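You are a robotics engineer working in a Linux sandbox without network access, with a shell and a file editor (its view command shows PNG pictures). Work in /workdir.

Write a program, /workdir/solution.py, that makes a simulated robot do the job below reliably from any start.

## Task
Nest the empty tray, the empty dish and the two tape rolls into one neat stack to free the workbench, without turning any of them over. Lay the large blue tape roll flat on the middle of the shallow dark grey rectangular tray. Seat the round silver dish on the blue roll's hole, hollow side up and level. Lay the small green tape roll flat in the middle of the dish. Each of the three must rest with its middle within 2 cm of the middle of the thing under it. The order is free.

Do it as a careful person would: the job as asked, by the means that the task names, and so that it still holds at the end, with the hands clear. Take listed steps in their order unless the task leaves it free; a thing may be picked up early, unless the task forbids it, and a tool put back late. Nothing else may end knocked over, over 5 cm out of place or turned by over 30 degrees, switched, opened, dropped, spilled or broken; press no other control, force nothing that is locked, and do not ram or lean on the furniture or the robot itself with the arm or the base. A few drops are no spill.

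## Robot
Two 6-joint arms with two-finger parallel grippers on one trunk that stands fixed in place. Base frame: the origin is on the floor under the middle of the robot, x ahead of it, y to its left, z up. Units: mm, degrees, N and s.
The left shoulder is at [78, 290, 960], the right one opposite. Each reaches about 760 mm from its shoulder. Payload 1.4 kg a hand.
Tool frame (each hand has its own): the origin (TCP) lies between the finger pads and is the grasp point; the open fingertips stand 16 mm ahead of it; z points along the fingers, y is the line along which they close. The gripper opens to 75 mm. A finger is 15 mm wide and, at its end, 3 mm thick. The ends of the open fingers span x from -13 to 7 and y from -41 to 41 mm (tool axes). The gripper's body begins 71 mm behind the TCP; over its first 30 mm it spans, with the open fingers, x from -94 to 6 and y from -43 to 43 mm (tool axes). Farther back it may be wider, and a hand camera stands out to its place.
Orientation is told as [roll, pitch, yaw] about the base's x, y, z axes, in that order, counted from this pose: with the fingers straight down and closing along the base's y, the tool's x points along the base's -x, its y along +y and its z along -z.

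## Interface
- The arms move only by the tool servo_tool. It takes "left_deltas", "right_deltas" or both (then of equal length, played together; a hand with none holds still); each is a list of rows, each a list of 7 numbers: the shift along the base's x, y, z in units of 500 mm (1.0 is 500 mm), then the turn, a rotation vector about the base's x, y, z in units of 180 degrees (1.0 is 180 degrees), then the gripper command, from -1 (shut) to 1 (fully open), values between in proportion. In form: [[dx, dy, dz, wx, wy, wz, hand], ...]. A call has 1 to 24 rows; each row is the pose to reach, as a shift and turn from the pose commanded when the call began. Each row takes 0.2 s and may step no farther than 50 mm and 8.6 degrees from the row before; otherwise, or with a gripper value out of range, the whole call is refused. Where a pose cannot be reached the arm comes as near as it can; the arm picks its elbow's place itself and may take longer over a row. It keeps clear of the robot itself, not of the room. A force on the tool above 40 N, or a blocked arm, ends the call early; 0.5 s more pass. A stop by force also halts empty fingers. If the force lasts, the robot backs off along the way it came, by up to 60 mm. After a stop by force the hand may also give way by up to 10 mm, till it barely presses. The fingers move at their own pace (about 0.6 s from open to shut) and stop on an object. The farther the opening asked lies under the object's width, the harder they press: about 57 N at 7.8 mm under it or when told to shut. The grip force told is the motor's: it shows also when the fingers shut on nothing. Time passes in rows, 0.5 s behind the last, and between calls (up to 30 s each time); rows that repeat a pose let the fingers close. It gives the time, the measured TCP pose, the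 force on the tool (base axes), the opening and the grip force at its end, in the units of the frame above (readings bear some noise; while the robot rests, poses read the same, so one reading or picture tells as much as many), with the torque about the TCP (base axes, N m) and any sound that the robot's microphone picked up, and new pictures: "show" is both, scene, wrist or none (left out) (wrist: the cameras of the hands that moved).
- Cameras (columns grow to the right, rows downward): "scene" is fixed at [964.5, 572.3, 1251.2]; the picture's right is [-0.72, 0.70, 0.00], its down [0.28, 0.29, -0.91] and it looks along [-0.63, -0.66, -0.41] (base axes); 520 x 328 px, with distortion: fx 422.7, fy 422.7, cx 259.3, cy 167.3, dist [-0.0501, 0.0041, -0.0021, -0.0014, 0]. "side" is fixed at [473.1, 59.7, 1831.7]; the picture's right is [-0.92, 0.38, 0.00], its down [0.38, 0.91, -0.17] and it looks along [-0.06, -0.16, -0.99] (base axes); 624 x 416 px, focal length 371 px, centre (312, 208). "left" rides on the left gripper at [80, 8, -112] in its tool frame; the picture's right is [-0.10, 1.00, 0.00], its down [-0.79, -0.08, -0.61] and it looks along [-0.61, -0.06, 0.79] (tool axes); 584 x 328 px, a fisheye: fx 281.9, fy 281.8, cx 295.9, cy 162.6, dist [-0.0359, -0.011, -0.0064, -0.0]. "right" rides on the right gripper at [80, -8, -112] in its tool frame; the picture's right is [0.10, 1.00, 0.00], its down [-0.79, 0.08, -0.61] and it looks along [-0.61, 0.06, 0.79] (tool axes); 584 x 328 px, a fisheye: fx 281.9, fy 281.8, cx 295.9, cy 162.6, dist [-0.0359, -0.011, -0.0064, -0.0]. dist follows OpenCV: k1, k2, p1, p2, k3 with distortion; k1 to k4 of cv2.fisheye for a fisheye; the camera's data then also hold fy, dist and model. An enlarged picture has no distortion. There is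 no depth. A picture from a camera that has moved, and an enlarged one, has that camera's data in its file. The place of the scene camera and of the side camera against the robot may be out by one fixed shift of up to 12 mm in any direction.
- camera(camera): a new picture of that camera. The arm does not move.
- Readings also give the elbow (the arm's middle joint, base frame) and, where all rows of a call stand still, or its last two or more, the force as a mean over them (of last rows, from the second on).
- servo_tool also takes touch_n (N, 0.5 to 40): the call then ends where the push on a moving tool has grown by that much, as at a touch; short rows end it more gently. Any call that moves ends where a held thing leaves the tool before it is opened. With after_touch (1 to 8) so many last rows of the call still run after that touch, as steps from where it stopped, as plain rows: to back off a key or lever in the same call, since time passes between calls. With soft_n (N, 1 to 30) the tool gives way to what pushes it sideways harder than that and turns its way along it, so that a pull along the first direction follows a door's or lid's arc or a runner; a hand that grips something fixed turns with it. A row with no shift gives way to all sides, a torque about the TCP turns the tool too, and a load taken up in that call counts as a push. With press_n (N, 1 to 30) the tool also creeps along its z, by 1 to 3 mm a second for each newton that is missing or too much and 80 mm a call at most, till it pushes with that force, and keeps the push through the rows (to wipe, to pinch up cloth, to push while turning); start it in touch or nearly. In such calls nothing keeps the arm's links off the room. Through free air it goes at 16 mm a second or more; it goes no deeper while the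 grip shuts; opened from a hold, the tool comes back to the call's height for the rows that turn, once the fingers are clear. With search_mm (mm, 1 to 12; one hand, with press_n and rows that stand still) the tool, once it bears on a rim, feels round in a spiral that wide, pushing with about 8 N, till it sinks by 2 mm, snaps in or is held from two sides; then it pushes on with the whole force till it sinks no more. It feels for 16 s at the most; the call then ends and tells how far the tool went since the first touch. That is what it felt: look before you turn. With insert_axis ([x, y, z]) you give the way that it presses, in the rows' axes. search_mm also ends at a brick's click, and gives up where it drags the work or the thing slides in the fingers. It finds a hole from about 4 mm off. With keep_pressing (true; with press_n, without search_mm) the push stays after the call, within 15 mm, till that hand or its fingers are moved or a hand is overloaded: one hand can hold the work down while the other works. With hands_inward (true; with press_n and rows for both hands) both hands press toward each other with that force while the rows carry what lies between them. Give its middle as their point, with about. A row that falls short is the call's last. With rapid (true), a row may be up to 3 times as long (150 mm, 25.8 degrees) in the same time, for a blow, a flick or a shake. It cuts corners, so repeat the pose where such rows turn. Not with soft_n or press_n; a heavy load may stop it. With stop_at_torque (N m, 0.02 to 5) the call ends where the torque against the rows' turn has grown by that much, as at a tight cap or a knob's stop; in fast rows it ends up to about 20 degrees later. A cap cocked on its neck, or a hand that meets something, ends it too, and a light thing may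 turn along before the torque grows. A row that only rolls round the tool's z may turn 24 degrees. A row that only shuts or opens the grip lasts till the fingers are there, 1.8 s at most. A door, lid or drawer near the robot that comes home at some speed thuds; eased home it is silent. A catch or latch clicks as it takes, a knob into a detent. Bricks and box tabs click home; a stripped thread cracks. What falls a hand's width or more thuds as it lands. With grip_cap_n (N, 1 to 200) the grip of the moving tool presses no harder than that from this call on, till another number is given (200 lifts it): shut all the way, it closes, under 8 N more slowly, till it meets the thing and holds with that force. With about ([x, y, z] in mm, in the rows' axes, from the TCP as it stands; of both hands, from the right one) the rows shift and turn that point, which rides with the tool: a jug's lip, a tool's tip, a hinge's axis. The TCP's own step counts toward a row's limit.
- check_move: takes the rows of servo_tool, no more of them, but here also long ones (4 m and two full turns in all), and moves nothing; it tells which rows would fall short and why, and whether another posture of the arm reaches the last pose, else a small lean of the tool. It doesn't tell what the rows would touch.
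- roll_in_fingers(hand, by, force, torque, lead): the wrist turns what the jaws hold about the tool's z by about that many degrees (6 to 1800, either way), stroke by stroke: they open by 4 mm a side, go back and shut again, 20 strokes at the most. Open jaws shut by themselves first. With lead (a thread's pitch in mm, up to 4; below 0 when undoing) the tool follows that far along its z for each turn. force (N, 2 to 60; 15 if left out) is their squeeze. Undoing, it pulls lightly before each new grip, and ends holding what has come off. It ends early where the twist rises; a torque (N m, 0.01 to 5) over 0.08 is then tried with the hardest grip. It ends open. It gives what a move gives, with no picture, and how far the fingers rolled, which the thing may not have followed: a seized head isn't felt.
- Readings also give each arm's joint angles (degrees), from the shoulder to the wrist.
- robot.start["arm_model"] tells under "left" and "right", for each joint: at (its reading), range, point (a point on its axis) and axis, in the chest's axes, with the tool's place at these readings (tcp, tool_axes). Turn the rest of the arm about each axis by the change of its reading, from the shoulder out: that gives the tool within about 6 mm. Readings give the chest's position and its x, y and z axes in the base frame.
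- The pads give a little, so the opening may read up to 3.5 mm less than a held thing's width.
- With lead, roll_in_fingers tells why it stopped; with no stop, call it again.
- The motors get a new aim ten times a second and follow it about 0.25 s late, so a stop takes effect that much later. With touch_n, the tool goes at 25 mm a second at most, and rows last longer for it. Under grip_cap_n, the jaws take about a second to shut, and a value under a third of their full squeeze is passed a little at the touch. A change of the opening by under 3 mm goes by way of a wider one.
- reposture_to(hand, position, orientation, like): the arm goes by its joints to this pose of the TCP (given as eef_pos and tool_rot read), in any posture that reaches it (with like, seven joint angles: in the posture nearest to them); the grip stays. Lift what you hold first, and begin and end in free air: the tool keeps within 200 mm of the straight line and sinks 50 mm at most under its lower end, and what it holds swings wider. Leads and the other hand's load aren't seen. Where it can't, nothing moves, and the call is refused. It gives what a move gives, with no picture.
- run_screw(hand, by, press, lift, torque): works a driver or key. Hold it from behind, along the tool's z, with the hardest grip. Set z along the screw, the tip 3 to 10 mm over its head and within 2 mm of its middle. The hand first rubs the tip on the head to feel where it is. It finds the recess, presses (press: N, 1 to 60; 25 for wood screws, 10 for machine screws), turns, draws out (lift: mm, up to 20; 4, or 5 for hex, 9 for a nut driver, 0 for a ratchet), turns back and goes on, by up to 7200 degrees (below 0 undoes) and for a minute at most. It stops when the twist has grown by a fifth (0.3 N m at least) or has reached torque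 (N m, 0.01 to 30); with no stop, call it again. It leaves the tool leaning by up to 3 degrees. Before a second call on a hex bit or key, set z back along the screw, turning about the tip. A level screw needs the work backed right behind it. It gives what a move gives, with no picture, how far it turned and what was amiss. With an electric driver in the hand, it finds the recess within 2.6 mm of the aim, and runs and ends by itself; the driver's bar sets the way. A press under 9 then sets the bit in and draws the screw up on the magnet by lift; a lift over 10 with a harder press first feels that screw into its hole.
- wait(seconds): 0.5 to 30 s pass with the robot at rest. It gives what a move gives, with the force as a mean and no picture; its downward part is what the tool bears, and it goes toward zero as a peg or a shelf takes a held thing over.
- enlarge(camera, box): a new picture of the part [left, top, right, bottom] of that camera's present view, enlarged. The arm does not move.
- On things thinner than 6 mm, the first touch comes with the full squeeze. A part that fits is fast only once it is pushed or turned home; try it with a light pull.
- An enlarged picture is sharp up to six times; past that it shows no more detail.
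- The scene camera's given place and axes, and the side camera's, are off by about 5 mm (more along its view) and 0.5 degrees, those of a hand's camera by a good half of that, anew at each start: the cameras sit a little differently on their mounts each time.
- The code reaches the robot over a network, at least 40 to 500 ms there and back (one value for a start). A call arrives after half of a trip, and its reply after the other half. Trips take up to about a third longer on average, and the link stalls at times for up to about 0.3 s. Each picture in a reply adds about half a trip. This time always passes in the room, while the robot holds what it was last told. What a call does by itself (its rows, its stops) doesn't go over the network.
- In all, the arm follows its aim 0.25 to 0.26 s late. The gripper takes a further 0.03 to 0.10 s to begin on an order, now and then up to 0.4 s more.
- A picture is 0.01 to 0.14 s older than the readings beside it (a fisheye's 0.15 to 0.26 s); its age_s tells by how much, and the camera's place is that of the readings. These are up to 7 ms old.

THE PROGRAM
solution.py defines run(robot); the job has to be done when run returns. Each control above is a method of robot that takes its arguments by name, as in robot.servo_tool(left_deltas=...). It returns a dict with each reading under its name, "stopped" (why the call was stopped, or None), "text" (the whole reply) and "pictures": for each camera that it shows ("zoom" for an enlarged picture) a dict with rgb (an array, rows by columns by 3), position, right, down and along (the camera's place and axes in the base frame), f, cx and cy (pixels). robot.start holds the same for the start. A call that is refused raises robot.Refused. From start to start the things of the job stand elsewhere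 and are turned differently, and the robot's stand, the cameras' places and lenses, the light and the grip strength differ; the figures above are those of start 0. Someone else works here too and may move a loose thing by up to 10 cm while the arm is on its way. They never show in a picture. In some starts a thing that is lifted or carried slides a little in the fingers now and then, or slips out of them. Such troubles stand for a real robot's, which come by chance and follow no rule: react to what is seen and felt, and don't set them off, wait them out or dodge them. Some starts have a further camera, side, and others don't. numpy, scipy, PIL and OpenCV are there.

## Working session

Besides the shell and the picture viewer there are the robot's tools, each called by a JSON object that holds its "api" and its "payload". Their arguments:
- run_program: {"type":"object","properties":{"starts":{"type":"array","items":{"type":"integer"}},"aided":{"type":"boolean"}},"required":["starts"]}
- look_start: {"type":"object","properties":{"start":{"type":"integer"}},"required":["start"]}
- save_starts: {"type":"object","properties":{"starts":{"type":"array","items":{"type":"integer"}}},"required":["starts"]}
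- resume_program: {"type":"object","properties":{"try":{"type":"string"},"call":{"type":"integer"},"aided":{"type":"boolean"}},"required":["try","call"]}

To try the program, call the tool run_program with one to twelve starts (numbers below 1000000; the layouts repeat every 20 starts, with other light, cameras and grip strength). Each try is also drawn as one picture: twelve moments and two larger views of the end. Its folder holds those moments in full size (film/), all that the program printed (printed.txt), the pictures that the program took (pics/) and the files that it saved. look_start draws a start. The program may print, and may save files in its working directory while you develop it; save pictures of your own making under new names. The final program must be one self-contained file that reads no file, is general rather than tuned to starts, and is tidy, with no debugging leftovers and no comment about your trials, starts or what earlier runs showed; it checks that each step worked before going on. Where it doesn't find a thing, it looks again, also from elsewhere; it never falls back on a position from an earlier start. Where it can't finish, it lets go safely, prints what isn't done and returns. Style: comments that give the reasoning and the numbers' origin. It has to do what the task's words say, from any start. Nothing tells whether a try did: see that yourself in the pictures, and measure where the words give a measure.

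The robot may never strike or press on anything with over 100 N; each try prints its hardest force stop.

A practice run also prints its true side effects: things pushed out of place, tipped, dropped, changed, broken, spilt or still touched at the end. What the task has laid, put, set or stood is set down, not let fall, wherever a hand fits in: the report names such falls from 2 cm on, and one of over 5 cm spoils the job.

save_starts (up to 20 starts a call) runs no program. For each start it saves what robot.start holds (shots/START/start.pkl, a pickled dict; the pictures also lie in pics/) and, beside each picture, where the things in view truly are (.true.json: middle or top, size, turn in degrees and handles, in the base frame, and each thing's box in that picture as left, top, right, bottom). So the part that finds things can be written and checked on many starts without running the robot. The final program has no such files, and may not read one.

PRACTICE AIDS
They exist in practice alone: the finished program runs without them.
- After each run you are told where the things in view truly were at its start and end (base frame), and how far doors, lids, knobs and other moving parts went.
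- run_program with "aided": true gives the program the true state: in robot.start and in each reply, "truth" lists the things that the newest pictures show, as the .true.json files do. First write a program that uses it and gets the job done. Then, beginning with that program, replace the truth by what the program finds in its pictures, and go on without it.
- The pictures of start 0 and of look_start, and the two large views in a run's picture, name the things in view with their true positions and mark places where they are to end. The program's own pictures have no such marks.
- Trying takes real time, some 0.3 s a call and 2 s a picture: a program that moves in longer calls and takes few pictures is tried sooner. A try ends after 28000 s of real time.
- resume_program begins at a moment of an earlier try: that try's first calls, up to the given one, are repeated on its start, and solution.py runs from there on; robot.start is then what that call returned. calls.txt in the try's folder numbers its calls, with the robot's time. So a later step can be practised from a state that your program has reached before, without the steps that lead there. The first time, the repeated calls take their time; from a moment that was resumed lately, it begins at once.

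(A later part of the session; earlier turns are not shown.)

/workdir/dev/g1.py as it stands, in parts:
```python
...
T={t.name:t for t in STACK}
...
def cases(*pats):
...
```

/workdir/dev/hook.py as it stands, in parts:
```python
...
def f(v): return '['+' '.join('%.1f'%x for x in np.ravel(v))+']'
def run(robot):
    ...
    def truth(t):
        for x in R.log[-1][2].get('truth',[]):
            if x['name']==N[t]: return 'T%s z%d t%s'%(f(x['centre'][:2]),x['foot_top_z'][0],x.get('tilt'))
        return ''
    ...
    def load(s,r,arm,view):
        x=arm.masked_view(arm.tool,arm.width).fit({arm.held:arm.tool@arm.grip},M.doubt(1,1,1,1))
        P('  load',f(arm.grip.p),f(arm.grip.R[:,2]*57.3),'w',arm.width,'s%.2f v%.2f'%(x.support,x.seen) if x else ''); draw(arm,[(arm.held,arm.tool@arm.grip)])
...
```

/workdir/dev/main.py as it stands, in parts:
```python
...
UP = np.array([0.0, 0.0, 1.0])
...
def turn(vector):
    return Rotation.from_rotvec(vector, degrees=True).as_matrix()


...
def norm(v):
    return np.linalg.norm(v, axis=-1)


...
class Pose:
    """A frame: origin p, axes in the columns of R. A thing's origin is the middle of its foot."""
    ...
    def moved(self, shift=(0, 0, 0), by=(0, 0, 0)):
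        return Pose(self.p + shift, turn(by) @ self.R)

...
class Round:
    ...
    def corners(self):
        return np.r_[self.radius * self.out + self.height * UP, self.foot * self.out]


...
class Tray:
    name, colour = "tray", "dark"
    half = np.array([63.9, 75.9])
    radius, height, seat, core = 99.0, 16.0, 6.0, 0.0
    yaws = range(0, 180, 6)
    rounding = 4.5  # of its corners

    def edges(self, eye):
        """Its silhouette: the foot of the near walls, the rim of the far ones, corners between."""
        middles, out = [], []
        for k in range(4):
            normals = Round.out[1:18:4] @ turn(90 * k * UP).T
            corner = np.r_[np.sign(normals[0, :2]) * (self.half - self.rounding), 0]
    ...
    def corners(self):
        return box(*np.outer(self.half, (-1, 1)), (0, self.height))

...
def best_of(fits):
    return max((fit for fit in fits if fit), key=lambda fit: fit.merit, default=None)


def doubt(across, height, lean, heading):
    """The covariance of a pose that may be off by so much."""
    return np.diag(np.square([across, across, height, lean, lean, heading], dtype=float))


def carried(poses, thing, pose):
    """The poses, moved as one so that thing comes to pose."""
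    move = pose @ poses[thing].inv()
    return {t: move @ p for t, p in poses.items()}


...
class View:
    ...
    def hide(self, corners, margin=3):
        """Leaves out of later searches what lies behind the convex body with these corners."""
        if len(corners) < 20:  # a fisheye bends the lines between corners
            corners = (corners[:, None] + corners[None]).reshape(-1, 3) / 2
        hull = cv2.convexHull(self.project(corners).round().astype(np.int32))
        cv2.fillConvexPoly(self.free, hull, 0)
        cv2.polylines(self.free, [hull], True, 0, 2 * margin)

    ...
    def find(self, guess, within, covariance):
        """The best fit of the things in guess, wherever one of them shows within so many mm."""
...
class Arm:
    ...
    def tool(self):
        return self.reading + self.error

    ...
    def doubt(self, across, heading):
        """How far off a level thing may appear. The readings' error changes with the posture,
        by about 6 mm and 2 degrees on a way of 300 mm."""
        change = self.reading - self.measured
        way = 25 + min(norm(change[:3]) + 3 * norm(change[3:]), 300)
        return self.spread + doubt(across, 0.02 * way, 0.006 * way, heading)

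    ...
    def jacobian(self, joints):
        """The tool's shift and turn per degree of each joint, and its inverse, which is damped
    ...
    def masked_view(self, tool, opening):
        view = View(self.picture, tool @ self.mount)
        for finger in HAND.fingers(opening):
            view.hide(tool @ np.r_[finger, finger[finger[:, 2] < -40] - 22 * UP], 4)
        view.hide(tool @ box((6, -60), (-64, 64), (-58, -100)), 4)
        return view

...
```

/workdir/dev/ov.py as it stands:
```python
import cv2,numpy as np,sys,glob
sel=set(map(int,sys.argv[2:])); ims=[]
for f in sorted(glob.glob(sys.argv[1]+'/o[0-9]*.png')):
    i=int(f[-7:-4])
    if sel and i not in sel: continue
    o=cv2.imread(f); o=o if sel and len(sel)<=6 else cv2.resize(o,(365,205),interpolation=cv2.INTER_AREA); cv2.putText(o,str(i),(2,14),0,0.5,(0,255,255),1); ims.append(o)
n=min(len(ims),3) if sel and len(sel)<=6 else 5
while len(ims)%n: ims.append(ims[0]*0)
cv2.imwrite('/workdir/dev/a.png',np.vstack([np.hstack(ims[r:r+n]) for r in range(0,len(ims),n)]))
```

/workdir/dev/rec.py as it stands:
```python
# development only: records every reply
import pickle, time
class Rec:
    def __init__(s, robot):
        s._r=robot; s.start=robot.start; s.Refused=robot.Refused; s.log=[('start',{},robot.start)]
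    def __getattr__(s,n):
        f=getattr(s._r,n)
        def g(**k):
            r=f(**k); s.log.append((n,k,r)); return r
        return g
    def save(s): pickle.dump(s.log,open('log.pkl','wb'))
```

{"api": "run_program", "payload": {"starts": [8,9,10,11,13,14,15], "aided": true}}

```text
start 8: the program ran to its end; ended at 180 s after 126 calls; force stops 0; side effects: none; picture: runs/012_start8/film.png
truly, at the start (base frame, mm): masking tape middle [579.0, -133.0, 792.0], turned -124.0 degrees; antistatic tray middle [394.0, 67.0, 788.0], turned 103.0 degrees; screw dish middle [464.0, 343.0, 794.0], turned -30.0 degrees; insulating tape middle [353.0, -117.0, 789.0], turned 68.0 degrees; spare eight-pin plug middle [608.0, -396.0, 785.0], turned -90.0 degrees; six-pin plug middle [610.0, -490.0, 785.0], turned -90.0 degrees; two-pin plug middle [611.0, -506.0, 785.0], turned -90.0 degrees; spare plug lead middle [642.0, -440.0, 784.0]; spare plug lead middle [644.0, -438.0, 783.0]; spare plug lead middle [646.0, -437.0, 782.0]; spare plug lead middle [648.0, -435.0, 782.0]; usb stick middle [606.0, -615.0, 784.0], turned -160.0 degrees
truly, at the end (base frame, mm): masking tape middle [396.0, 69.0, 798.0], turned -136.0 degrees; antistatic tray middle [394.0, 67.0, 788.0], turned 103.0 degrees; screw dish middle [395.0, 70.0, 825.0], turned -32.0 degrees; insulating tape middle [393.0, 70.0, 826.0], turned 67.0 degrees; spare eight-pin plug middle [608.0, -396.0, 785.0], turned -90.0 degrees; six-pin plug middle [610.0, -490.0, 785.0], turned -90.0 degrees; two-pin plug middle [611.0, -506.0, 785.0], turned -90.0 degrees; wall plug middle [660.0, 420.0, 835.0], turned -90.0 degrees; spare plug lead middle [642.0, -440.0, 784.0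]; spare plug lead middle [644.0, -438.0, 783.0]; spare plug lead middle [646.0, -437.0, 782.0]; spare plug lead middle [648.0, -435.0, 782.0]; usb stick middle [606.0, -615.0, 784.0], turned -160.0 degrees
truly, parts that move: power supply switch turns from -12 (shut) to 12 (open) degrees: -12 at the start, -12 to -12 on the way, -12 at the end; spare plug latch turns from 0 (shut) to 14 (open) degrees: -0 at the start, -0 to -0 on the way, -0 at the end; six-pin plug latch turns from 0 (shut) to 14 (open) degrees: -0 at the start, -0 to -0 on the way, -0 at the end; bench socket switch turns from -12 (shut) to 12 (open) degrees: -12 at the start, -12 to -12 on the way, -12 at the end
Looking again: stopped in row 7 (right hand): the held thing left the tool; the commanded pose is now the measured one
The stack is complete.

start 9: the program ran to its end; ended at 347 s after 185 calls; force stops 3, the hardest at 40 N; side effects: none; picture: runs/012_start9/film.png
truly, at the start (base frame, mm): masking tape middle [654.0, -340.0, 792.0], turned -174.0 degrees; antistatic tray middle [575.0, -55.0, 788.0], turned -68.0 degrees; screw dish middle [484.0, 317.0, 794.0], turned 24.0 degrees; insulating tape middle [383.0, -259.0, 789.0], turned -107.0 degrees
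truly, at the end (base frame, mm): masking tape middle [576.0, -53.0, 798.0], turned 177.0 degrees; antistatic tray middle [575.0, -55.0, 788.0], turned -68.0 degrees; screw dish middle [579.0, -52.0, 825.0], turned 70.0 degrees; insulating tape middle [383.0, -259.0, 789.0], turned -107.0 degrees
truly, parts that move: spare plug latch turns from 0 (shut) to 14 (open) degrees: -0 at the start, -0 to -0 on the way, -0 at the end; six-pin plug latch turns from 0 (shut) to 14 (open) degrees: -0 at the start, -0 to -0 on the way, -0 at the end; bench socket switch turns from -12 (shut) to 12 (open) degrees: -12 at the start, -12 to -12 on the way, -12 at the end; power supply switch turns from -12 (shut) to 12 (open) degrees: -12 at the start, -12 to -12 on the way, -12 at the end
Looking again: stopped in row 9 (right hand): the held thing left the tool; the commanded pose is now the measured one
Looking again: the blue roll is not seen where it was
Looking again: the dish is not where it was
Looking again: the dish lies elsewhere than planned
Looking again: the dish is not where it was
Looking again: the dish is not where it was
Looking again: the dish is not where it was
Looking again: the dish is not where it was
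Looking again: stopped in row 3 (left hand): the force on the tool passed its limit at 40 N (the readings are from after the stop); the commanded pose is now the measured one
Looking again: stopped in row 1 (left hand): the force on the tool passed its limit at 40 N (the readings are from after the stop); the commanded pose is now the measured one
Not done: the dish is not seated on the blue roll.
Not done: the green roll is not seated on the dish.

start 10: the program ran to its end; ended at 622 s after 395 calls; force stops 0; side effects: insulating tape on the floor; picture: runs/012_start10/film.png
truly, at the start (base frame, mm): masking tape middle [686.0, -125.0, 792.0], turned -20.0 degrees; antistatic tray middle [640.0, 43.0, 788.0], turned 85.0 degrees; screw dish middle [510.0, 368.0, 794.0], turned 114.0 degrees; insulating tape middle [428.0, -56.0, 789.0], turned 48.0 degrees; six-pin plug middle [660.0, -490.0, 785.0], turned -90.0 degrees; spare eight-pin plug middle [658.0, -396.0, 785.0], turned -90.0 degrees; two-pin plug middle [661.0, -506.0, 785.0], turned -90.0 degrees
truly, at the end (base frame, mm): masking tape middle [645.0, 43.0, 798.0], turned -66.0 degrees; antistatic tray middle [644.0, 43.0, 788.0], turned 86.0 degrees; screw dish middle [646.0, 43.0, 825.0], turned 141.0 degrees; insulating tape middle [451.0, 4.0, 9.0], turned 15.0 degrees; spare eight-pin plug middle [658.0, -396.0, 785.0], turned -90.0 degrees; six-pin plug middle [660.0, -490.0, 785.0], turned -90.0 degrees; two-pin plug middle [661.0, -506.0, 785.0], turned -90.0 degrees
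truly, parts that move: bench socket switch turns from -12 (shut) to 12 (open) degrees: -12 at the start, -12 to -12 on the way, -12 at the end; power supply switch turns from -12 (shut) to 12 (open) degrees: -12 at the start, -12 to -12 on the way, -12 at the end; spare plug latch turns from 0 (shut) to 14 (open) degrees: -0 at the start, -0 to -0 on the way, -0 at the end; six-pin plug latch turns from 0 (shut) to 14 (open) degrees: -0 at the start, -0 to -0 on the way, -0 at the end
Looking again: this grip does not reach the tray
Looking again: this grip does not reach the tray
Looking again: the green roll is not where it was
Looking again: not found: green roll
Looking again: not found: green roll
Looking again: not found: green roll
Looking again: not found: green roll
Looking again: not found: green roll
Looking again: not found: green roll
Not done: the green roll is not seated on the dish.

start 11: the program ran to its end; ended at 357 s after 215 calls; force stops 0; side effects: none; picture: runs/012_start11/film.png
truly, at the start (base frame, mm): masking tape middle [405.0, -258.0, 792.0], turned 158.0 degrees; antistatic tray middle [565.0, -12.0, 788.0], turned 32.0 degrees; screw dish middle [514.0, 294.0, 794.0], turned -5.0 degrees; insulating tape middle [381.0, -4.0, 789.0], turned 113.0 degrees; wall plug middle [660.0, 370.0, 835.0], turned -90.0 degrees; spare eight-pin plug middle [608.0, -446.0, 785.0], turned -90.0 degrees; six-pin plug middle [610.0, -540.0, 785.0], turned -90.0 degrees; two-pin plug middle [611.0, -556.0, 785.0], turned -90.0 degrees; mains lead middle [711.0, 157.0, 790.0]; spare plug lead middle [641.0, -490.0, 784.0]; spare plug lead middle [644.0, -488.0, 783.0]; spare plug lead middle [646.0, -487.0, 782.0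]; spare plug lead middle [648.0, -485.0, 782.0]; usb stick middle [605.0, -665.0, 784.0], turned -160.0 degrees; bench socket switch middle [738.0, 370.0, 827.0], turned to -12.0 degrees (shut -12.0, open 12.0)
truly, at the end (base frame, mm): masking tape middle [567.0, -11.0, 798.0], turned 138.0 degrees; antistatic tray middle [565.0, -13.0, 788.0], turned 32.0 degrees; screw dish middle [569.0, -12.0, 825.0], turned 16.0 degrees; insulating tape middle [569.0, -13.0, 826.0], turned 145.0 degrees; spare eight-pin plug middle [608.0, -446.0, 785.0], turned -90.0 degrees; six-pin plug middle [610.0, -540.0, 785.0], turned -90.0 degrees; wall plug middle [660.0, 370.0, 835.0], turned -90.0 degrees; two-pin plug middle [611.0, -556.0, 785.0], turned -90.0 degrees; spare plug lead middle [641.0, -490.0, 784.0]
truly, parts that move: bench socket switch turns from -12 (shut) to 12 (open) degrees: -12 at the start, -12 to -12 on the way, -12 at the end; power supply switch turns from -12 (shut) to 12 (open) degrees: -12 at the start, -12 to -12 on the way, -12 at the end; six-pin plug latch turns from 0 (shut) to 14 (open) degrees: -0 at the start, -0 to -0 on the way, -0 at the end; spare plug latch turns from 0 (shut) to 14 (open) degrees: -0 at the start, -0 to -0 on the way, -0 at the end
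Looking again: the blue roll lies elsewhere than planned
Looking again: stopped in row 13 (left hand): the held thing left the tool; the commanded pose is now the measured one
Looking again: the dish is not where it was
The stack is complete.

start 13: the program ran to its end; ended at 214 s after 103 calls; force stops 0; side effects: none; picture: runs/012_start13/film.png
truly, at the start (base frame, mm): masking tape middle [492.0, -245.0, 792.0], turned -79.0 degrees; antistatic tray middle [601.0, 53.0, 788.0], turned 25.0 degrees; screw dish middle [389.0, 197.0, 794.0], turned -93.0 degrees; insulating tape middle [381.0, -64.0, 789.0], turned -5.0 degrees; two-pin plug middle [611.0, -456.0, 785.0], turned -90.0 degrees; six-pin plug middle [610.0, -440.0, 785.0], turned -90.0 degrees; usb stick middle [605.0, -565.0, 784.0], turned -160.0 degrees; spare eight-pin plug middle [608.0, -346.0, 785.0], turned -90.0 degrees
truly, at the end (base frame, mm): masking tape middle [602.0, 52.0, 798.0], turned -29.0 degrees; antistatic tray middle [601.0, 53.0, 788.0], turned 25.0 degrees; screw dish middle [603.0, 52.0, 825.0], turned -81.0 degrees; insulating tape middle [604.0, 53.0, 826.0], turned -26.0 degrees; six-pin plug middle [610.0, -440.0, 785.0], turned -90.0 degrees; two-pin plug middle [611.0, -456.0, 785.0], turned -90.0 degrees; spare eight-pin plug middle [608.0, -346.0, 785.0], turned -90.0 degrees; usb stick middle [605.0, -565.0, 784.0], turned -160.0 degrees; spare plug lead middle [641.0, -390.0, 784.0]; spare plug lead middle [644.0, -388.0, 783.0]; spare plug lead middle [646.0, -387.0, 782.0]; spare plug lead middle [648.0, -385.0, 782.0]
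truly, parts that move: spare plug latch turns from 0 (shut) to 14 (open) degrees: -0 at the start, -0 to -0 on the way, -0 at the end; six-pin plug latch turns from 0 (shut) to 14 (open) degrees: -0 at the start, -0 to -0 on the way, -0 at the end; power supply switch turns from -12 (shut) to 12 (open) degrees: -12 at the start, -12 to -12 on the way, -12 at the end; bench socket switch turns from -12 (shut) to 12 (open) degrees: -12 at the start, -12 to -12 on the way, -12 at the end
Looking again: the dish lies elsewhere than planned
The stack is complete.

start 14: the program ran to its end; ended at 183 s after 108 calls; force stops 0; side effects: none; picture: runs/012_start14/film.png
truly, at the start (base frame, mm): masking tape middle [611.0, -285.0, 792.0], turned 25.0 degrees; antistatic tray middle [588.0, 12.0, 788.0], turned 112.0 degrees; screw dish middle [570.0, 235.0, 794.0], turned 1.0 degrees; insulating tape middle [409.0, -42.0, 789.0], turned 52.0 degrees; spare eight-pin plug middle [658.0, -446.0, 785.0], turned -90.0 degrees; six-pin plug middle [660.0, -540.0, 785.0], turned -90.0 degrees; two-pin plug middle [661.0, -556.0, 785.0], turned -90.0 degrees
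truly, at the end (base frame, mm): masking tape middle [591.0, 13.0, 798.0], turned 93.0 degrees; antistatic tray middle [588.0, 12.0, 788.0], turned 112.0 degrees; screw dish middle [591.0, 15.0, 825.0], turned 10.0 degrees; insulating tape middle [592.0, 16.0, 826.0], turned 29.0 degrees
truly, parts that move: bench socket switch turns from -12 (shut) to 12 (open) degrees: -12 at the start, -12 to -12 on the way, -12 at the end; power supply switch turns from -12 (shut) to 12 (open) degrees: -12 at the start, -12 to -12 on the way, -12 at the end; spare plug latch turns from 0 (shut) to 14 (open) degrees: -0 at the start, -0 to -0 on the way, -0 at the end; six-pin plug latch turns from 0 (shut) to 14 (open) degrees: -0 at the start, -0 to -0 on the way, -0 at the end
The stack is complete.

start 15: the program ran to its end; ended at 184 s after 121 calls; force stops 0; side effects: none; picture: runs/012_start15/film.png
truly, at the start (base frame, mm): masking tape middle [498.0, -162.0, 792.0], turned -124.0 degrees; antistatic tray middle [366.0, 54.0, 788.0], turned -104.0 degrees; screw dish middle [373.0, 267.0, 794.0], turned 32.0 degrees; insulating tape middle [369.0, -153.0, 789.0], turned -92.0 degrees; six-pin plug latch middle [562.0, -490.0, 792.0], turned to -0.0 degrees (shut 0.0, open 14.0); six-pin plug middle [560.0, -490.0, 785.0], turned -90.0 degrees; two-pin plug middle [561.0, -506.0, 785.0], turned -90.0 degrees; spare plug latch middle [560.0, -396.0, 792.0], turned to -0.0 degrees (shut 0.0, open 14.0); spare eight-pin plug middle [558.0, -396.0, 785.0], turned -90.0 degrees; usb stick middle [555.0, -615.0, 784.0], turned -160.0 degrees; spare plug lead middle [591.0, -440.0, 784.0]; spare plug lead middle [594.0, -438.0, 783.0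]; spare plug lead middle [596.0, -437.0, 782.0]; spare plug lead middle [598.0, -435.0, 782.0]
truly, at the end (base frame, mm): masking tape middle [369.0, 53.0, 798.0], turned -63.0 degrees; antistatic tray middle [366.0, 54.0, 788.0], turned -104.0 degrees; screw dish middle [367.0, 54.0, 825.0], turned 35.0 degrees; insulating tape middle [366.0, 53.0, 826.0], turned -90.0 degrees; spare plug latch middle [560.0, -396.0, 792.0], turned to -0.0 degrees (shut 0.0, open 14.0); spare eight-pin plug middle [558.0, -396.0, 785.0], turned -90.0 degrees; six-pin plug latch middle [562.0, -490.0, 792.0], turned to -0.0 degrees (shut 0.0, open 14.0); six-pin plug middle [560.0, -490.0, 785.0], turned -90.0 degrees; two-pin plug middle [561.0, -506.0, 785.0], turned -90.0 degrees; wall plug middle [610.0, 420.0, 835.0], turned -90.0 degrees; spare plug lead middle [591.0, -440.0, 784.0]; spare plug lead middle [594.0, -438.0, 783.0]; spare plug lead middle [596.0, -437.0, 782.0]; spare plug lead middle [598.0, -435.0, 782.0]; usb stick middle [555.0, -615.0, 784.0], turned -160.0 degrees
truly, parts that move: six-pin plug latch turns from 0 (shut) to 14 (open) degrees: -0 at the start, -0 to -0 on the way, -0 at the end; spare plug latch turns from 0 (shut) to 14 (open) degrees: -0 at the start, -0 to -0 on the way, -0 at the end; power supply switch turns from -12 (shut) to 12 (open) degrees: -12 at the start, -12 to -12 on the way, -12 at the end; bench socket switch turns from -12 (shut) to 12 (open) degrees: -12 at the start, -12 to -12 on the way, -12 at the end
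Looking again: the green roll lies elsewhere than planned
The stack is complete.
```

```bash
cd /workdir/dev; cat > d.sh <<'EOF'
#!/bin/bash
# d.sh RUN from to width : compact diag
awk -v a=${2:-0} -v b=${3:-99999} '$1>=a && $1<=b' /workdir/runs/$1/diag.txt | grep -v -E "  load| scan" | sed -E "s/([0-9]{2,3})\.[0-9]/\1/g; s/ look +/ /; s/ t0\.0//g; s/ t0( |$)/ /g; s/ z780//g; s/ 780\]/]/g; s/'//g; s/\]t0T/]T/g; s/  +/ /g; s/ lean / /; s/ at \[[^]]*\]//" | cut -c1-${4:-200}
EOF
./d.sh 012_start9 20 185 190
```

```text
20 r C e[-4.7 2.5 0.7 -5.8] b:98/80/0.5 b:98/80/0.2 | bl [652 -337] T[654 -340] 
24 SETBACK stopped in row 9 (right hand): the held thing left the tool; the commanded pose is now the measured one
28 survey [607 -193 827] {tr: [577 -41]T[575 -55] t0, di: [469 320]T[484 317] t0, gr: [369 -253]T[383 -259] t0, bl: [639 -254]T[633 -271] t0}
28 SHIFT blue roll right cost 0.8 [0.0 -34 0.0] head -16 None
30 r F e[-4.7 2.9 1.3 -5.8] b:100/100/1.1 b:100/100/0.2 | bl [633 -270] T[633 -271] 
35 r C e[-4.7 2.8 1.4 -5.8] b:99/91/0.3 b:99/91/0.1 | bl [633 -266] T[633 -271] 
37 r C e[-5.7 2.9 1.4 -5.8] b:97/91/1.6 b:98/91/0.2 | bl [633 -266] T[633 -271] 
43 r C e[-4.7 2.9 1.3 -5.8] b:100/82/1.0 b:100/82/0.2 | bl [633 -268] T[633 -271] 
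48 r F e[-2.6 2.4 0.5 -4.0] t:100/51/0.8 t:100/51/0.1 | tr [569 -42] T[575 -55] | H bl [557 -50 829] t0.6 T[562 -60] z826 t2
53 r C e[-2.3 1.7 -0.1 -4.3] t:100/56/0.8 t:100/56/0.2 | tr [569 -43] T[575 -55] | H bl [567 -43 803] t1.0 T[574 -54] z800 t2
60 let go [0.0 -34 -32] strain 0.10 trim [-0.1 1.6 -5.1] F [-2.8, -1.5, 0.6]
64 r F e[0.8 -0.3 1.5 -5.8] t+b:86/190/1.5 t:84/90/1.4 b:92/100/0.7 t:92/83/0.2 | bl [578 -35 790] t1.1 T[576 -53] z786 
64 SHIFT dish left cost 0.7 [-31 -9.0 2.8] head 16 None
67 l F e[0.8 -1.9 -1.2 0.0] d:76/93/0.7 d:76/93/0.0 | di [492 329] T[484 317] 
71 l C e[-0.0 -1.9 -0.7 0.0] d:79/83/0.9 d:78/83/0.2 | di [490 325] T[484 317] 
74 l C e[-0.4 -1.8 -0.5 0.0] d:78/83/1.0 d:73/83/0.7 | di [491 324] T[484 317] 
79 l C e[-0.8 -1.7 -0.3 0.0] d:77/81/0.9 d:76/80/0.3 | di [489 323] T[484 317] 
84 l F NO e[-0.8 -1.7 -0.3 0.0] t+b:- | bl [578 -35 786] T[576 -53] z786 | H di [584 -62 839] t0.2 T[575 -52] z813 t7
86 l F NO e[-0.8 -1.7 -0.3 0.0] t+b:- | bl [578 -35 786] T[576 -53] z786 | H di [533 -29 868] t0.5 T[522 -22] z842 t7
88 l F NO e[-0.8 -1.7 -0.3 0.0] t+b:- | bl [578 -35 786] T[576 -53] z786 | H di [591 19 859] t0.6 T[580 25] z836 t6
90 l F NO e[-0.8 -1.7 -0.3 0.0] t+b:- | bl [578 -35 786] T[576 -53] z786 | H di [515 -101 856] t1.3 T[507 -90] z827 t8
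90 SETBACK the blue roll is not seen where it was
104 let go [-27 -12 26] strain 0.00 trim [-3.4 2.6 -6.8] F [-0.4, 0.4, 1.5]
108 l F e[-0.8 -1.7 -0.3 0.0] d:81/88/0.8 | di [477 311 781] t4.3 T[466 312] 
110 l F e[-5.3 1.7 4.3 0.1] t+b:89/150/4.2 b:86/94/0.6 t:- | bl [592 -58 786] T[576 -53] z786 
110 SHIFT dish left cost 0.7 [-31 -9.0 2.8] head 16 None
112 l F e[0.9 -1.4 -1.2 0.0] d:89/100/4.0 d:83/100/0.2 | di [477 320] T[466 312] 
117 l C e[0.1 -1.8 -0.7 0.0] d:77/83/0.7 d:78/83/0.2 | di [476 317] T[466 312] 
120 l C e[-0.6 -1.8 -0.6 0.0] d:84/82/1.0 d:78/82/0.6 | di [476 317] T[466 312] 
124 l C e[-0.9 -1.8 -0.4 0.1] d:73/79/0.7 d:78/80/0.3 | di [474 316] T[466 312] 
129 l F e[-13 3.8 2.7 -1.7] t+b:80/83/4.2 b:94/50/0.5 | bl [589 -73 786] T[576 -53] z786 | H di [597 -90 819] t6.4 T[582 -72] z809 t8
133 l C e[-14 4.1 2.1 -3.8] t+b:87/56/1.0 | bl [590 -69 786] T[576 -53] z786 | H di [587 -73 816] t0.6 T[573 -57] z814 t2
136 l C e[-15 4.1 2.0 -4.6] t+b:86/56/1.0 | bl [592 -68 786] T[576 -53] z786 | H di [590 -69 816] t0.3 T[574 -54] z812 t2
139 let go [-27 -10 42] strain 0.00 trim [3.4 -3.7 2.7] F [-6.7, 3.1, -0.4]
143 l F NO e[-15 4.1 2.0 -4.6] t+b+d:77/152/1.9 t+b:- | di [593 -65 811] t0.1 T[579 -52] z811 
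143 SETBACK the dish is not where it was
145 survey [593 -65 811] {tr: [591 -64]T[575 -55] t0, gr: [369 -253]T[383 -259] t0, bl: [592 -65 786]T[576 -53] z786 t0, di: [593 -57 803]t3T[579 -52] z811 t0}
145 SHIFT dish left cost 0.7 [-31 -9.0 2.8] head 24 None
147 l F e[-11 3.2 0.8 3.5] t+b+d:- t+b:81/97/2.8 d:78/77/1.8 b:- t:80/75/1.2 | di [625 -85 799] t32 T[579 -52] z811 
147 SETBACK the dish lies elsewhere than planned
148 SHIFT dish right cost 1.8 [-32 -30 9.7] head 72 None
151 r F NO e[0.8 -0.3 1.5 -5.8] t+b+d:- t+b:- | di [625 -85 799] t32 T[579 -52] z811 
151 SETBACK the dish is not where it was
154 survey [625 -85 799] {tr: [595 -65]T[575 -55] t0, gr: [369 -253]T[383 -259] t0, bl: [595 -63 786]T[576 -53] z786 t0, di: [584 -37 811]T[579 -52] z811 t0}
154 SHIFT dish left cost 0.7 [-31 -9.0 2.8] head 32 None
157 l F NO e[-11 3.2 0.8 3.5] t+b+d:- | di [584 -37 811] T[579 -52] z811 
157 SETBACK the dish is not where it was
160 survey [584 -37 811] {tr: [595 -65]T[575 -55] t0, gr: [369 -253]T[383 -259] t0, bl: [595 -63 786]T[576 -53] z786 t0, di: [594 -56 787]t12T[579 -52] z811 t0}
160 SHIFT dish right cost 3.3 [-31 -18 5.6] head 56 None
163 r F NO e[0.8 -0.3 1.5 -5.8] t+b+d:- t+b:- | di [594 -56 787] t12 T[579 -52] z811 
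163 SETBACK the dish is not where it was
166 survey [594 -56 787] {tr: [595 -65]T[575 -55] t0, gr: [369 -253]T[383 -259] t0, bl: [595 -63 786]T[576 -53] z786 t0, di: [583 -37 811]T[579 -52] z811 t0}
166 SHIFT dish left cost 0.7 [-31 -9.0 2.8] head 32 None
169 l F NO e[-11 3.2 0.8 3.5] t+b+d:- | di [583 -37 811] T[579 -52] z811 
169 SETBACK the dish is not where it was
175 survey [583 -37 811] {tr: [595 -65]T[575 -55] t0, gr: [369 -253]T[383 -259] t0, bl: [595 -63 786]T[576 -53] z786 t0, di: [600 -61 801]t3T[579 -52] z811 t0}
175 SHIFT dish left cost 1.8 [-31 -18 5.6] head 16 None
177 l F e[-13 3.1 0.5 3.7] t+b+d:- t+b:67/90/0.9 d:86/73/2.3 b:87/46/0.6 t:97/38/0.2 | di [582 -66 806] t27 T[579 -52] z811 
181 SETBACK stopped in row 2 (left hand): the force on the tool passed its limit at 40 N (the readings are from after the stop); the commanded pose is now the measured one
182 SETBACK stopped in row 3 (left hand): the force on the tool passed its limit at 40 N (the readings are from after the stop); the commanded pose is now the measured one
182 SHIFT dish right cost 0.8 [31 -9.0 -2.8] head -64 None
183 SETBACK stopped in row 1 (left hand): the force on the tool passed its limit at 40 N (the readings are from after the stop); the commanded pose is now the measured one
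185 cpu 59
```

```bash
cd /workdir/dev; ./d.sh 012_start10 0 215 190 | grep -v survey | grep -E "SHIFT|SETB|let go| H |F " | head -42; echo; ./d.sh 012_start11 55 215 170 | grep -E "SHIFT|SETB|let go|survey|F "
```

```text
3 l F e[14 1.9 3.6 -3.0] t:90/64/1.0 t:92/64/0.1 | tr [654 35] T[640 43] 
3 SHIFT blue roll right cost 3.6 [0.0 -50 0.0] head 32 None
6 r F e[21 2.8 -5.4 0.0] b:98/88/2.7 b:97/88/0.1 | bl [689 -130] T[686 -125] 
27 r F e[22 1.7 -5.7 -1.2] t:89/65/1.2 t:87/65/0.2 | tr [646 37] T[640 43] | H bl [663 -52 835] t4.5 T[657 -47] z823 t5
32 r C e[19 2.1 -7.0 -2.5] t:77/57/1.9 t:82/57/0.8 | tr [653 38] T[640 43] | H bl [643 36 802] t5.7 T[630 38] z792 t5
37 r C e[17 1.9 -7.2 -3.1] t:75/60/2.5 t:78/61/1.7 | tr [670 49] T[640 43] | H bl [648 35 803] t4.9 T[620 29] z795 t4
37 SETBACK this grip does not reach the tray
55 let go [-0.8 -54 32] strain 1.40 trim [0.6 1.2 -2.3] F [6.4, 2.3, -1.0]
59 r F e[17 1.9 -7.2 -3.1] b:94/93/2.1 | bl [696 -130 799] t1.8 T[689 -119] 
59 SHIFT blue roll right cost 3.6 [0.0 -50 0.0] head -8 [500. 60. 780.]
62 r F e[17 1.9 -7.2 -3.1] b:93/100/2.6 | bl [695 -124 776] t0.5 T[689 -119] 
113 let go [-0.9 -52 -8.7] strain 0.15 trim [-2.2 -0.7 -3.8] F [-3.0, -2.7, 0.3]
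119 r F e[17 1.9 -7.2 -3.1] b:97/88/1.8 | bl [505 50 799] t2.8 T[498 68] 
119 SHIFT blue roll left cost 1.5 [0.0 -42 0.0] head 0 None
123 l F e[14 1.9 3.6 -3.0] b:89/100/1.6 | bl [510 59 792] t4.6 T[498 68] 
141 l F e[13 2.5 3.7 -3.1] t:75/48/0.3 t:72/48/0.1 | tr [666 37] T[641 43] | H bl [644 36 824] t7.0 T[632 39] z792 t8
148 l C e[13 2.7 3.7 -3.1] t:77/49/0.2 t:77/49/0.1 | tr [667 39] T[641 43] | H bl [668 36 808] t0.3 T[655 39] z786 t3
153 l C e[13 2.7 3.7 -3.2] t:75/49/0.1 t:75/49/0.1 | tr [667 40] T[641 43] | H bl [668 38 807] t0.3 T[655 39] z785 t3
158 l C e[13 2.8 3.7 -3.3] t:72/50/0.1 t:74/50/0.1 | tr [667 40] T[641 43] | H bl [668 38 807] t0.6 T[655 40] z785 t3
166 l F e[13 2.9 3.6 -3.3] t:77/40/0.3 t:77/40/0.2 | tr [664 37] T[642 43] | H bl [640 31 826] T[629 35] z803 t3
172 l C e[12 2.9 3.5 -3.1] t:75/49/0.3 t:77/49/0.2 | tr [670 38] T[642 43] | H bl [666 35 807] t0.9 T[654 38] z785 t4
177 l C e[12 2.9 3.4 -3.3] t:74/50/0.3 t:74/50/0.2 | tr [669 40] T[643 43] | H bl [671 37 806] t0.5 T[657 38] z785 t3
182 l C e[12 2.9 3.4 -3.4] t:76/50/0.2 t:76/50/0.1 | tr [670 40] T[643 43] | H bl [670 40 806] t0.4 T[657 41] z785 t3
190 l F e[12 2.9 3.6 -3.4] t:78/37/0.4 t:78/37/0.1 | tr [732 29] T[644 43] | H bl [642 31 824] t1.8 T[630 35] z800 t4
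190 SETBACK this grip does not reach the tray
199 let go [0.3 -33 -0.2] strain 0.00 trim [-2.2 1.9 -9.5] F [1.3, -1.4, 3.0]
203 l F e[12 2.9 3.6 -3.4] b:97/80/1.0 | bl [498 52 795] t3.0 T[493 56] 
203 SHIFT blue roll left cost 6.5 [0.0 -50 0.0] head 0 None
205 l F e[-4.8 4.5 -0.3 -3.3] b:82/100/2.7 b:86/100/0.2 | bl [504 46] T[493 56] 

55 SETBACK stopped in row 13 (left hand): the held thing left the tool; the commanded pose is now the measured one
59 survey [564 41 850] {tr: [567 -11]T[565 -12] t0, gr: [368 -1.2]T[381 -4.0] t0, bl: [566 -9.3 786]T[567 -9.0] z786 t0, di: [548 120 775]t3T[549 134] t0}
59 SHIFT dish left cost 0.7 [-31 -9.0 2.8] head 24 None
61 l F NO e[2.8 -2.1 5.2 -0.0] t+d:69/166/3.0 t:75/28/0.7 d:- t:- | di [542 -160 775] t3.3 T[549 134] 
61 SETBACK the dish is not where it was
65 survey [542 -160 775] {tr: [536 -27]T[565 -12] t0, gr: [368 -1.2]T[381 -4.0] t0, bl: [566 -9.3 786]T[567 -9.0] z786 t0}
70 survey [537 136 779] {tr: [536 -27]T[565 -12] t0, gr: [368 -1.2]T[381 -4.0] t0, bl: [566 -9.3 786]T[567 -9.0] z786 t0, di: [536 121 779]t4T[549 134] t0}
70 SHIFT dish left cost 0.0 [-31 -9.0 2.8] head 24 [ 400. -140. 780.]
72 l F e[2.5 -2.1 4.8 0.1] t+d:75/155/1.6 t:65/55/0.4 d:82/100/0.9 t:65/55/0.2 | di [535 120 781] t1.1 T[549 134] 
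99 let go [-29 -10 26] strain 0.00 trim [-2.7 2.3 -7.2] F [-2.7, 1.7, 0.2]
104 r F e[1.7 0.8 -0.2 0.4] d:83/100/1.1 | di [410 -135] t1.2 T[409 -135] 
104 SHIFT blue roll right cost 0.7 [0.0 -34 0.0] head 0 None
106 r F e[0.3 0.0 -0.2 2.4] t+b:64/190/0.8 b:77/100/0.1 t:100/86/1.9 | bl [567 -8.4 786] T[567 -9.0] z786 
121 r F e[-0.3 0.2 -0.2 4.8] t:95/69/0.4 t:95/69/0.1 | tr [569 -13] T[565 -13] | H bl [560 -39 822] t0.2 T[555 -38] z821 
134 let go [-0.8 -34 0.1] strain 0.24 trim [0.7 -2.2 -3.9] F [-0.1, 0.7, 2.0]
138 r F e[2.0 0.3 -0.6 4.0] t+b:88/175/0.6 t:100/70/0.5 b:88/97/0.9 t:100/70/0.1 | bl [568 -7.1 790] t1.1 T[567 -11] z786 
138 SHIFT dish left cost 0.7 [-31 -9.0 2.8] head 16 None
141 l F e[0.7 -0.7 3.3 0.2] d:80/92/1.2 d:82/92/0.1 | di [391 -145] T[409 -135] 
158 l F e[-1.8 -1.5 3.0 0.1] t+b:88/117/1.1 b:96/63/0.3 t:87/47/0.9 | bl [563 -15 786] T[567 -11] z786 | H di [568 -47 840] t1.3 T[575 -42] z840 t1
170 let go [-27 -11 25] strain 0.00 trim [0.8 -7.1 2.2] F [4.6, -0.8, 0.8]
174 l F e[-1.5 0.3 0.2 -0.3] t+b+d:91/162/1.8 t+b:86/84/1.8 d:82/81/0.1 b:86/38/0.5 t:97/47/0.1 | di [559 -28 811] t0.5 T[569 -12] z811 
174 SHIFT green roll right cost 0.9 [0.0 -34 0.0] head 0 None
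177 r F e[-0.9 -0.2 0.1 4.0] g:94/100/0.7 g:94/100/0.1 | gr [387 -2.5] T[381 -4.0] 
190 r F e[-2.4 -0.2 0.1 4.0] t+b+d:84/147/0.3 d:69/76/0.4 b:85/35/0.4 t:88/43/1.1 | di [579 -10 811] T[569 -12] z811 | H gr [520 41 867] t0.7 T[513 43] z867 
192 r F e[-2.1 -0.3 -0.0 4.7] t+b+d:84/138/0.5 d:76/89/0.3 | di [579 -10 811] T[569 -12] z811 | H gr [521 50 867] t0.2 T[515 52] z867 
209 let go [-0.4 -33 32] strain 0.34 trim [1.3 -1.4 -2.9] F [-2.3, -1.4, -0.2]
214 r F e[0.3 -0.0 -0.1 3.0] t+b+d+g:92/262/1.1 t+b+d:94/149/0.6 g:94/100/0.5 d:87/65/0.4 t:86/57/0.8 | gr [573 -12 816] t1.7 T[569 -13] z817 
```

```bash
cd /workdir/dev; ./d.sh 012_start10 225 345 190 | grep -E "SHIFT|SETB|let go| H |F " | sed -n '/SHIFT green/,$p' | head -12; python3 ov.py ../runs/012_start10 27 32 37 141 148 190
```

```text
269 SHIFT green roll left cost 2.1 [0.0 -46 0.0] head 0 None
271 l F NO e[-5.7 2.7 0.3 -5.1] g:- | gr [437 -53] T[451 4.0] z0 
271 SETBACK the green roll is not where it was
294 SETBACK not found: green roll
314 SETBACK not found: green roll
334 SETBACK not found: green roll
```

View /workdir/dev/a.png

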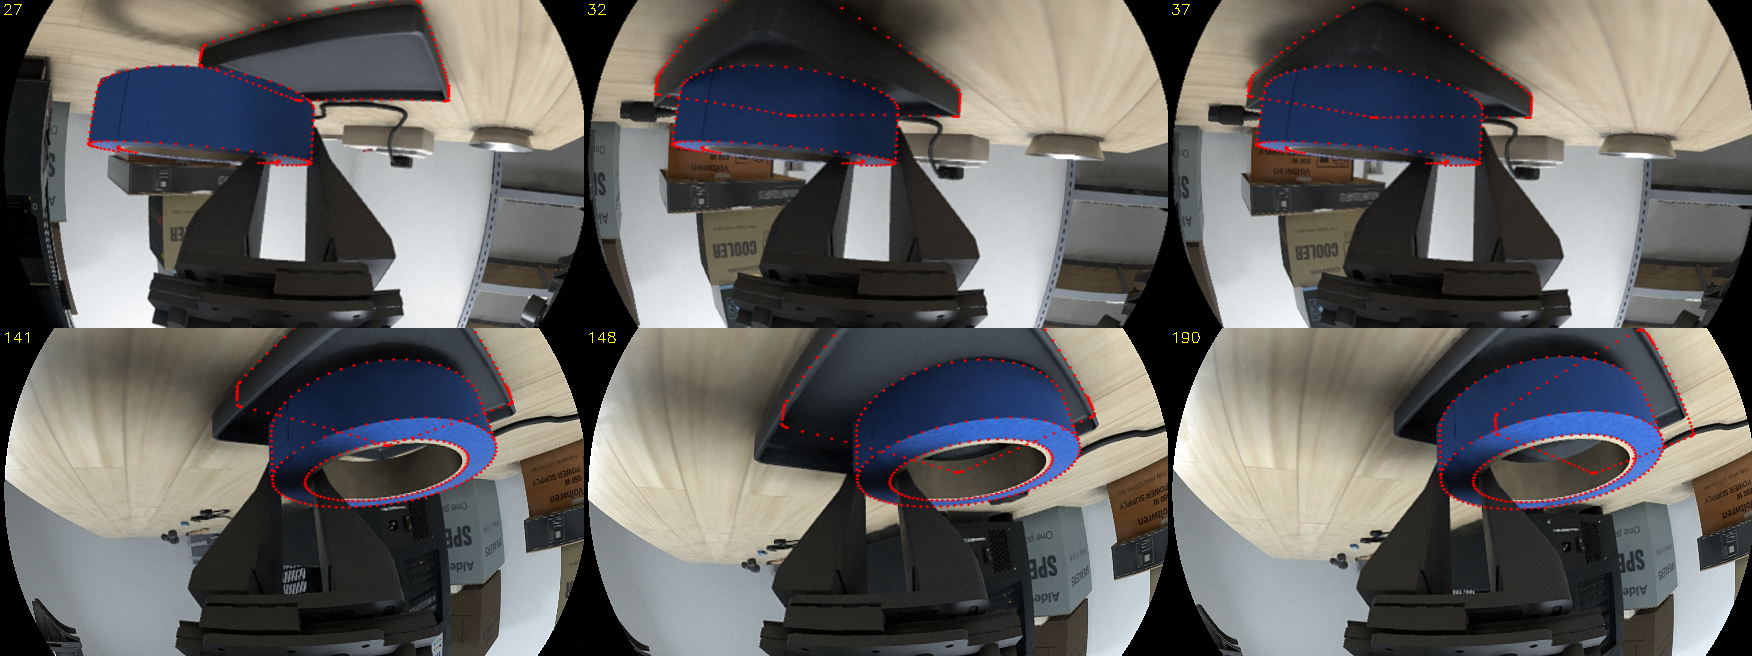

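```bash
cd /workdir/dev; sed -i 's/yaws = range(0, 180, 6)/yaws = range(-90, 90, 6)/' main.py; cat > h1.py <<'EOF'
# true tool error per look, in joint space
from g1 import *
from hook import f
data=[]
for name,s,j,a,tr in cases(*sys.argv[1:]):
    t=T[s['target']]
    g={x:Pose([*v['centre'][:2],v['foot_top_z'][0]],turn(v['yaw']*UP)) for x,v in tr.items() if x is not a.held and not v.get('tilt') and v['foot_top_z'][0]>700}
    if t not in g or not s['fresh'] and not a.held: continue
    g={t:g[t]}|g
    a.error=a.error+np.r_[(g[t].p-j.where[t].p)[:2]*(norm(g[t].p-j.where[t].p)<40),0,0,0,0]
    v=a.masked_view(a.tool,a.width)
    if a.held: v.hide(a.tool@a.grip@a.held.corners())
    fit=best_of([v.fit(carried(g,t,g[t].moved(z*UP)),doubt(20,20,5,5),16) for z in(0,-12,12)]+[v.find(g,40,doubt(20,20,5,5))])
    if not fit or fit.support<0.75: continue
    true=g[t]@fit.poses[t].inv()@a.tool; e=true-a.reading
    J,inv=a.jacobian(a.joints); k=[0,1,3,4,5,6]
    data.append((name,a.side,s['call'],a.held and a.held.name,a.joints,J,e,fit.spread,a.reading.p,a.reading.R,g[t].p))
    print(name[-7:],a.side[0],'%3d'%s['call'],a.held.name[0] if a.held else '-','q',a.joints[k].round().astype(int),'e',f(e),'dq',f(np.linalg.solve(J[:,k],e)),'sd%.1f'%fit.spread[5,5]**.5)
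pickle.dump(data,open('h1_%s.pkl'%sys.argv[1][:3],'wb'))
EOF
export OMP_NUM_THREADS=1; (python3 h1.py '011*' '008_start[256]' > x1.txt & python3 h1.py '012*' > x2.txt; wait); grep -E "start(9|10) l" x2.txt | sort -s -k1,2 | awk 'NR%1==0' | cut -c1-140 | head -40
python3 - <<'EOF'
import pickle
L=pickle.load(open('../runs/012_start10/log.pkl','rb')); last=None
for i,(n,k,r) in enumerate(L):
    for x in r.get('truth',[]):
        if x['name']=='insulating tape' and x['centre']!=last: last=x['centre']; print(i,last,x.get('tilt'),r['right_eef_pos'],r['right_tool_rot'],r['left_eef_pos'])
EOF
```

```text
_start9 l  67 - q [-32  42  86  49  58 -12] e [2.9 -5.4 0.0 -2.4 -1.2 -6.1] dq [0.4 3.1 -4.6 5.2 -3.0 -6.6] sd0.1
_start9 l  90 d q [37 43 71 38 92 70] e [-30.0 9.5 0.8 4.5 -0.8 -7.4] dq [1.5 -4.7 6.6 -0.1 0.9 -7.1] sd1.1
_start9 l 108 - q [-2 30 82 56 91  0] e [-2.1 2.2 -2.6 -1.4 3.8 -7.7] dq [-0.7 3.3 -4.5 5.0 -3.0 -8.0] sd0.1
_start9 l 129 d q [32 58 49 45 93 72] e [-2.5 15.6 -13.1 4.8 3.0 -7.7] dq [-1.5 4.9 -8.5 8.2 -2.2 -9.3] sd0.3
_start9 l 133 d q [30 47 74 26 91 74] e [-3.6 12.4 -13.8 5.1 1.7 -7.3] dq [-1.2 2.6 -4.0 5.2 -1.7 -9.0] sd0.4
_start9 l 136 d q [30 47 74 26 92 76] e [-4.6 11.7 -15.8 4.9 2.0 -7.4] dq [-1.2 2.7 -3.7 4.9 -2.0 -9.0] sd0.4
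_start9 l 143 - q [34 55 37 72 89  4] e [2.4 16.9 -5.4 2.7 3.7 -7.7] dq [-1.7 6.8 -12.0 10.0 -2.3 -9.1] sd0.2
_start9 l 147 - q [ 18  32 104  12  76  53] e [-3.2 10.0 -9.5 3.5 1.7 -7.6] dq [-1.3 2.9 -4.8 6.8 -2.5 -9.3] sd0.4
_start9 l 157 - q [ 15  31 105  13  73  52] e [-1.8 11.4 -7.5 2.9 1.4 -7.4] dq [-1.6 2.9 -5.0 7.0 -2.6 -9.3] sd0.4
_start9 l 169 - q [ 15  31 105  13  73  52] e [-1.7 11.3 -7.7 2.8 1.4 -7.4] dq [-1.6 2.9 -5.0 6.8 -2.7 -9.3] sd0.4
_start9 l 177 - q [17 43 89 10 72 42] e [-0.7 9.7 -12.8 3.6 1.2 -7.3] dq [-1.2 3.5 -5.9 7.4 -2.9 -9.1] sd0.8
start10 l   3 - q [24 57 37 74 90  0] e [-1.8 2.2 -1.3 3.6 0.4 -1.4] dq [0.9 2.7 -4.9 4.0 3.0 -1.1] sd0.2
start10 l 123 - q [ 48  45  87  11 123  42] e [2.0 7.9 -5.5 4.5 -0.4 -0.3] dq [0.1 1.4 -1.5 1.9 2.5 -2.5] sd0.2
start10 l 141 b q [ 25  54  69  15  71 -21] e [-25.5 1.7 5.4 3.8 2.9 0.7] dq [1.7 -3.8 3.2 4.7 3.3 0.3] sd0.5
start10 l 148 b q [ 25  68  41  35  74 -23] e [-5.6 0.2 -7.3 4.4 0.0 0.9] dq [1.4 0.7 -1.0 2.3 4.6 -0.5] sd0.4
start10 l 153 b q [ 24  68  42  34  73 -23] e [-6.0 -0.3 -7.2 4.0 -0.1 0.7] dq [1.4 0.2 0.1 1.4 4.2 -0.6] sd0.4
start10 l 158 b q [ 24  67  43  33  73 -23] e [-6.4 -0.8 -6.8 4.1 -0.0 0.8] dq [1.5 0.3 -0.2 1.7 4.4 -0.5] sd0.4
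start10 l 166 b q [ 26  59  55  30  75 -22] e [-12.8 3.6 -9.2 3.2 -1.6 0.3] dq [1.3 -3.8 8.8 -4.8 3.8 -0.9] sd0.5
start10 l 172 b q [ 25  67  44  32  73 -23] e [-6.7 0.6 -7.2 4.0 -0.3 0.8] dq [1.4 -0.4 1.4 0.6 4.3 -0.6] sd0.4
start10 l 177 b q [ 24  69  39  35  73 -23] e [-10.4 -0.5 -6.7 4.4 -0.3 0.7] dq [1.7 -1.9 4.2 -0.6 4.7 -0.6] sd0.4
start10 l 182 b q [ 24  68  41  34  73 -23] e [-10.6 -0.6 -6.8 3.6 -0.8 0.7] dq [1.6 -3.1 6.8 -2.9 4.3 -0.4] sd0.4
start10 l 190 b q [ 26  60  53  31  74 -22] e [-13.7 2.8 -9.2 3.6 -1.4 0.2] dq [1.5 -3.7 8.7 -4.3 4.1 -0.9] sd0.4
start10 l 203 - q [30 49 54 60 90  4] e [-0.4 4.1 -3.5 3.2 -0.0 -1.1] dq [0.6 1.4 -1.9 2.0 2.5 -1.3] sd0.2
start10 l 205 - q [ 51  39  98   3 129  41] e [2.5 7.4 -5.0 4.6 -0.4 0.2] dq [0.2 1.5 -1.6 1.9 2.7 -2.3] sd0.2
start10 l 222 b q [ 20  66  48  14  63 -19] e [2.1 -0.2 -10.8 3.1 1.4 -0.1] dq [0.5 3.8 -7.4 6.8 1.8 -1.9] sd0.7
start10 l 224 b q [ 22  52  72   8  65 -19] e [1.4 0.9 -10.6 3.8 0.9 1.4] dq [0.9 1.8 -3.1 3.9 3.9 -0.9] sd0.8
start10 l 229 b q [ 22  55  71   6  64 -19] e [2.6 9.1 -10.3 -0.2 1.0 -2.2] dq [-1.5 2.0 -1.9 1.9 -3.1 -2.4] sd0.4
start10 l 239 - q [23 56 36 74 88  2] e [-0.3 1.3 -1.2 3.2 1.5 -1.1] dq [0.7 6.1 -11.4 8.0 2.2 -1.0] sd0.6
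start10 l 241 - q [-35  52  66  58  56 -10] e [0.7 -8.2 -3.7 0.5 2.2 -1.4] dq [1.5 1.1 -1.6 2.0 1.7 0.0] sd0.1
start10 l 257 d q [20 56 54 38 88 68] e [-0.3 1.1 -8.8 4.3 1.5 -0.0] dq [0.9 3.4 -6.2 5.8 3.5 -1.1] sd0.5
start10 l 261 d q [16 52 64 32 84 66] e [-2.4 0.7 -8.0 3.9 0.7 -0.1] dq [1.0 1.2 -2.0 2.7 3.4 -1.1] sd0.6
start10 l 269 - q [23 56 36 74 88  5] e [-1.1 2.8 -2.6 3.6 1.1 -0.7] dq [0.7 4.5 -8.2 6.1 2.8 -0.7] sd0.5
0 [428.0, -56.0, 789.0] 0 [279.7, -442.5, 965.6] [-0.8, 0.0, -0.3] [296.7, 152.8, 1026.8]
102 [318.0, 21.0, 674.0] 128 [538.4, 32.8, 885.1] [9.9, -54.9, -15.5] [234.9, 428.0, 965.3]
103 [451.0, 4.0, 9.0] 0 [547.6, 43.3, 920.7] [19.3, -57.8, -23.3] [234.9, 428.0, 965.3]
```

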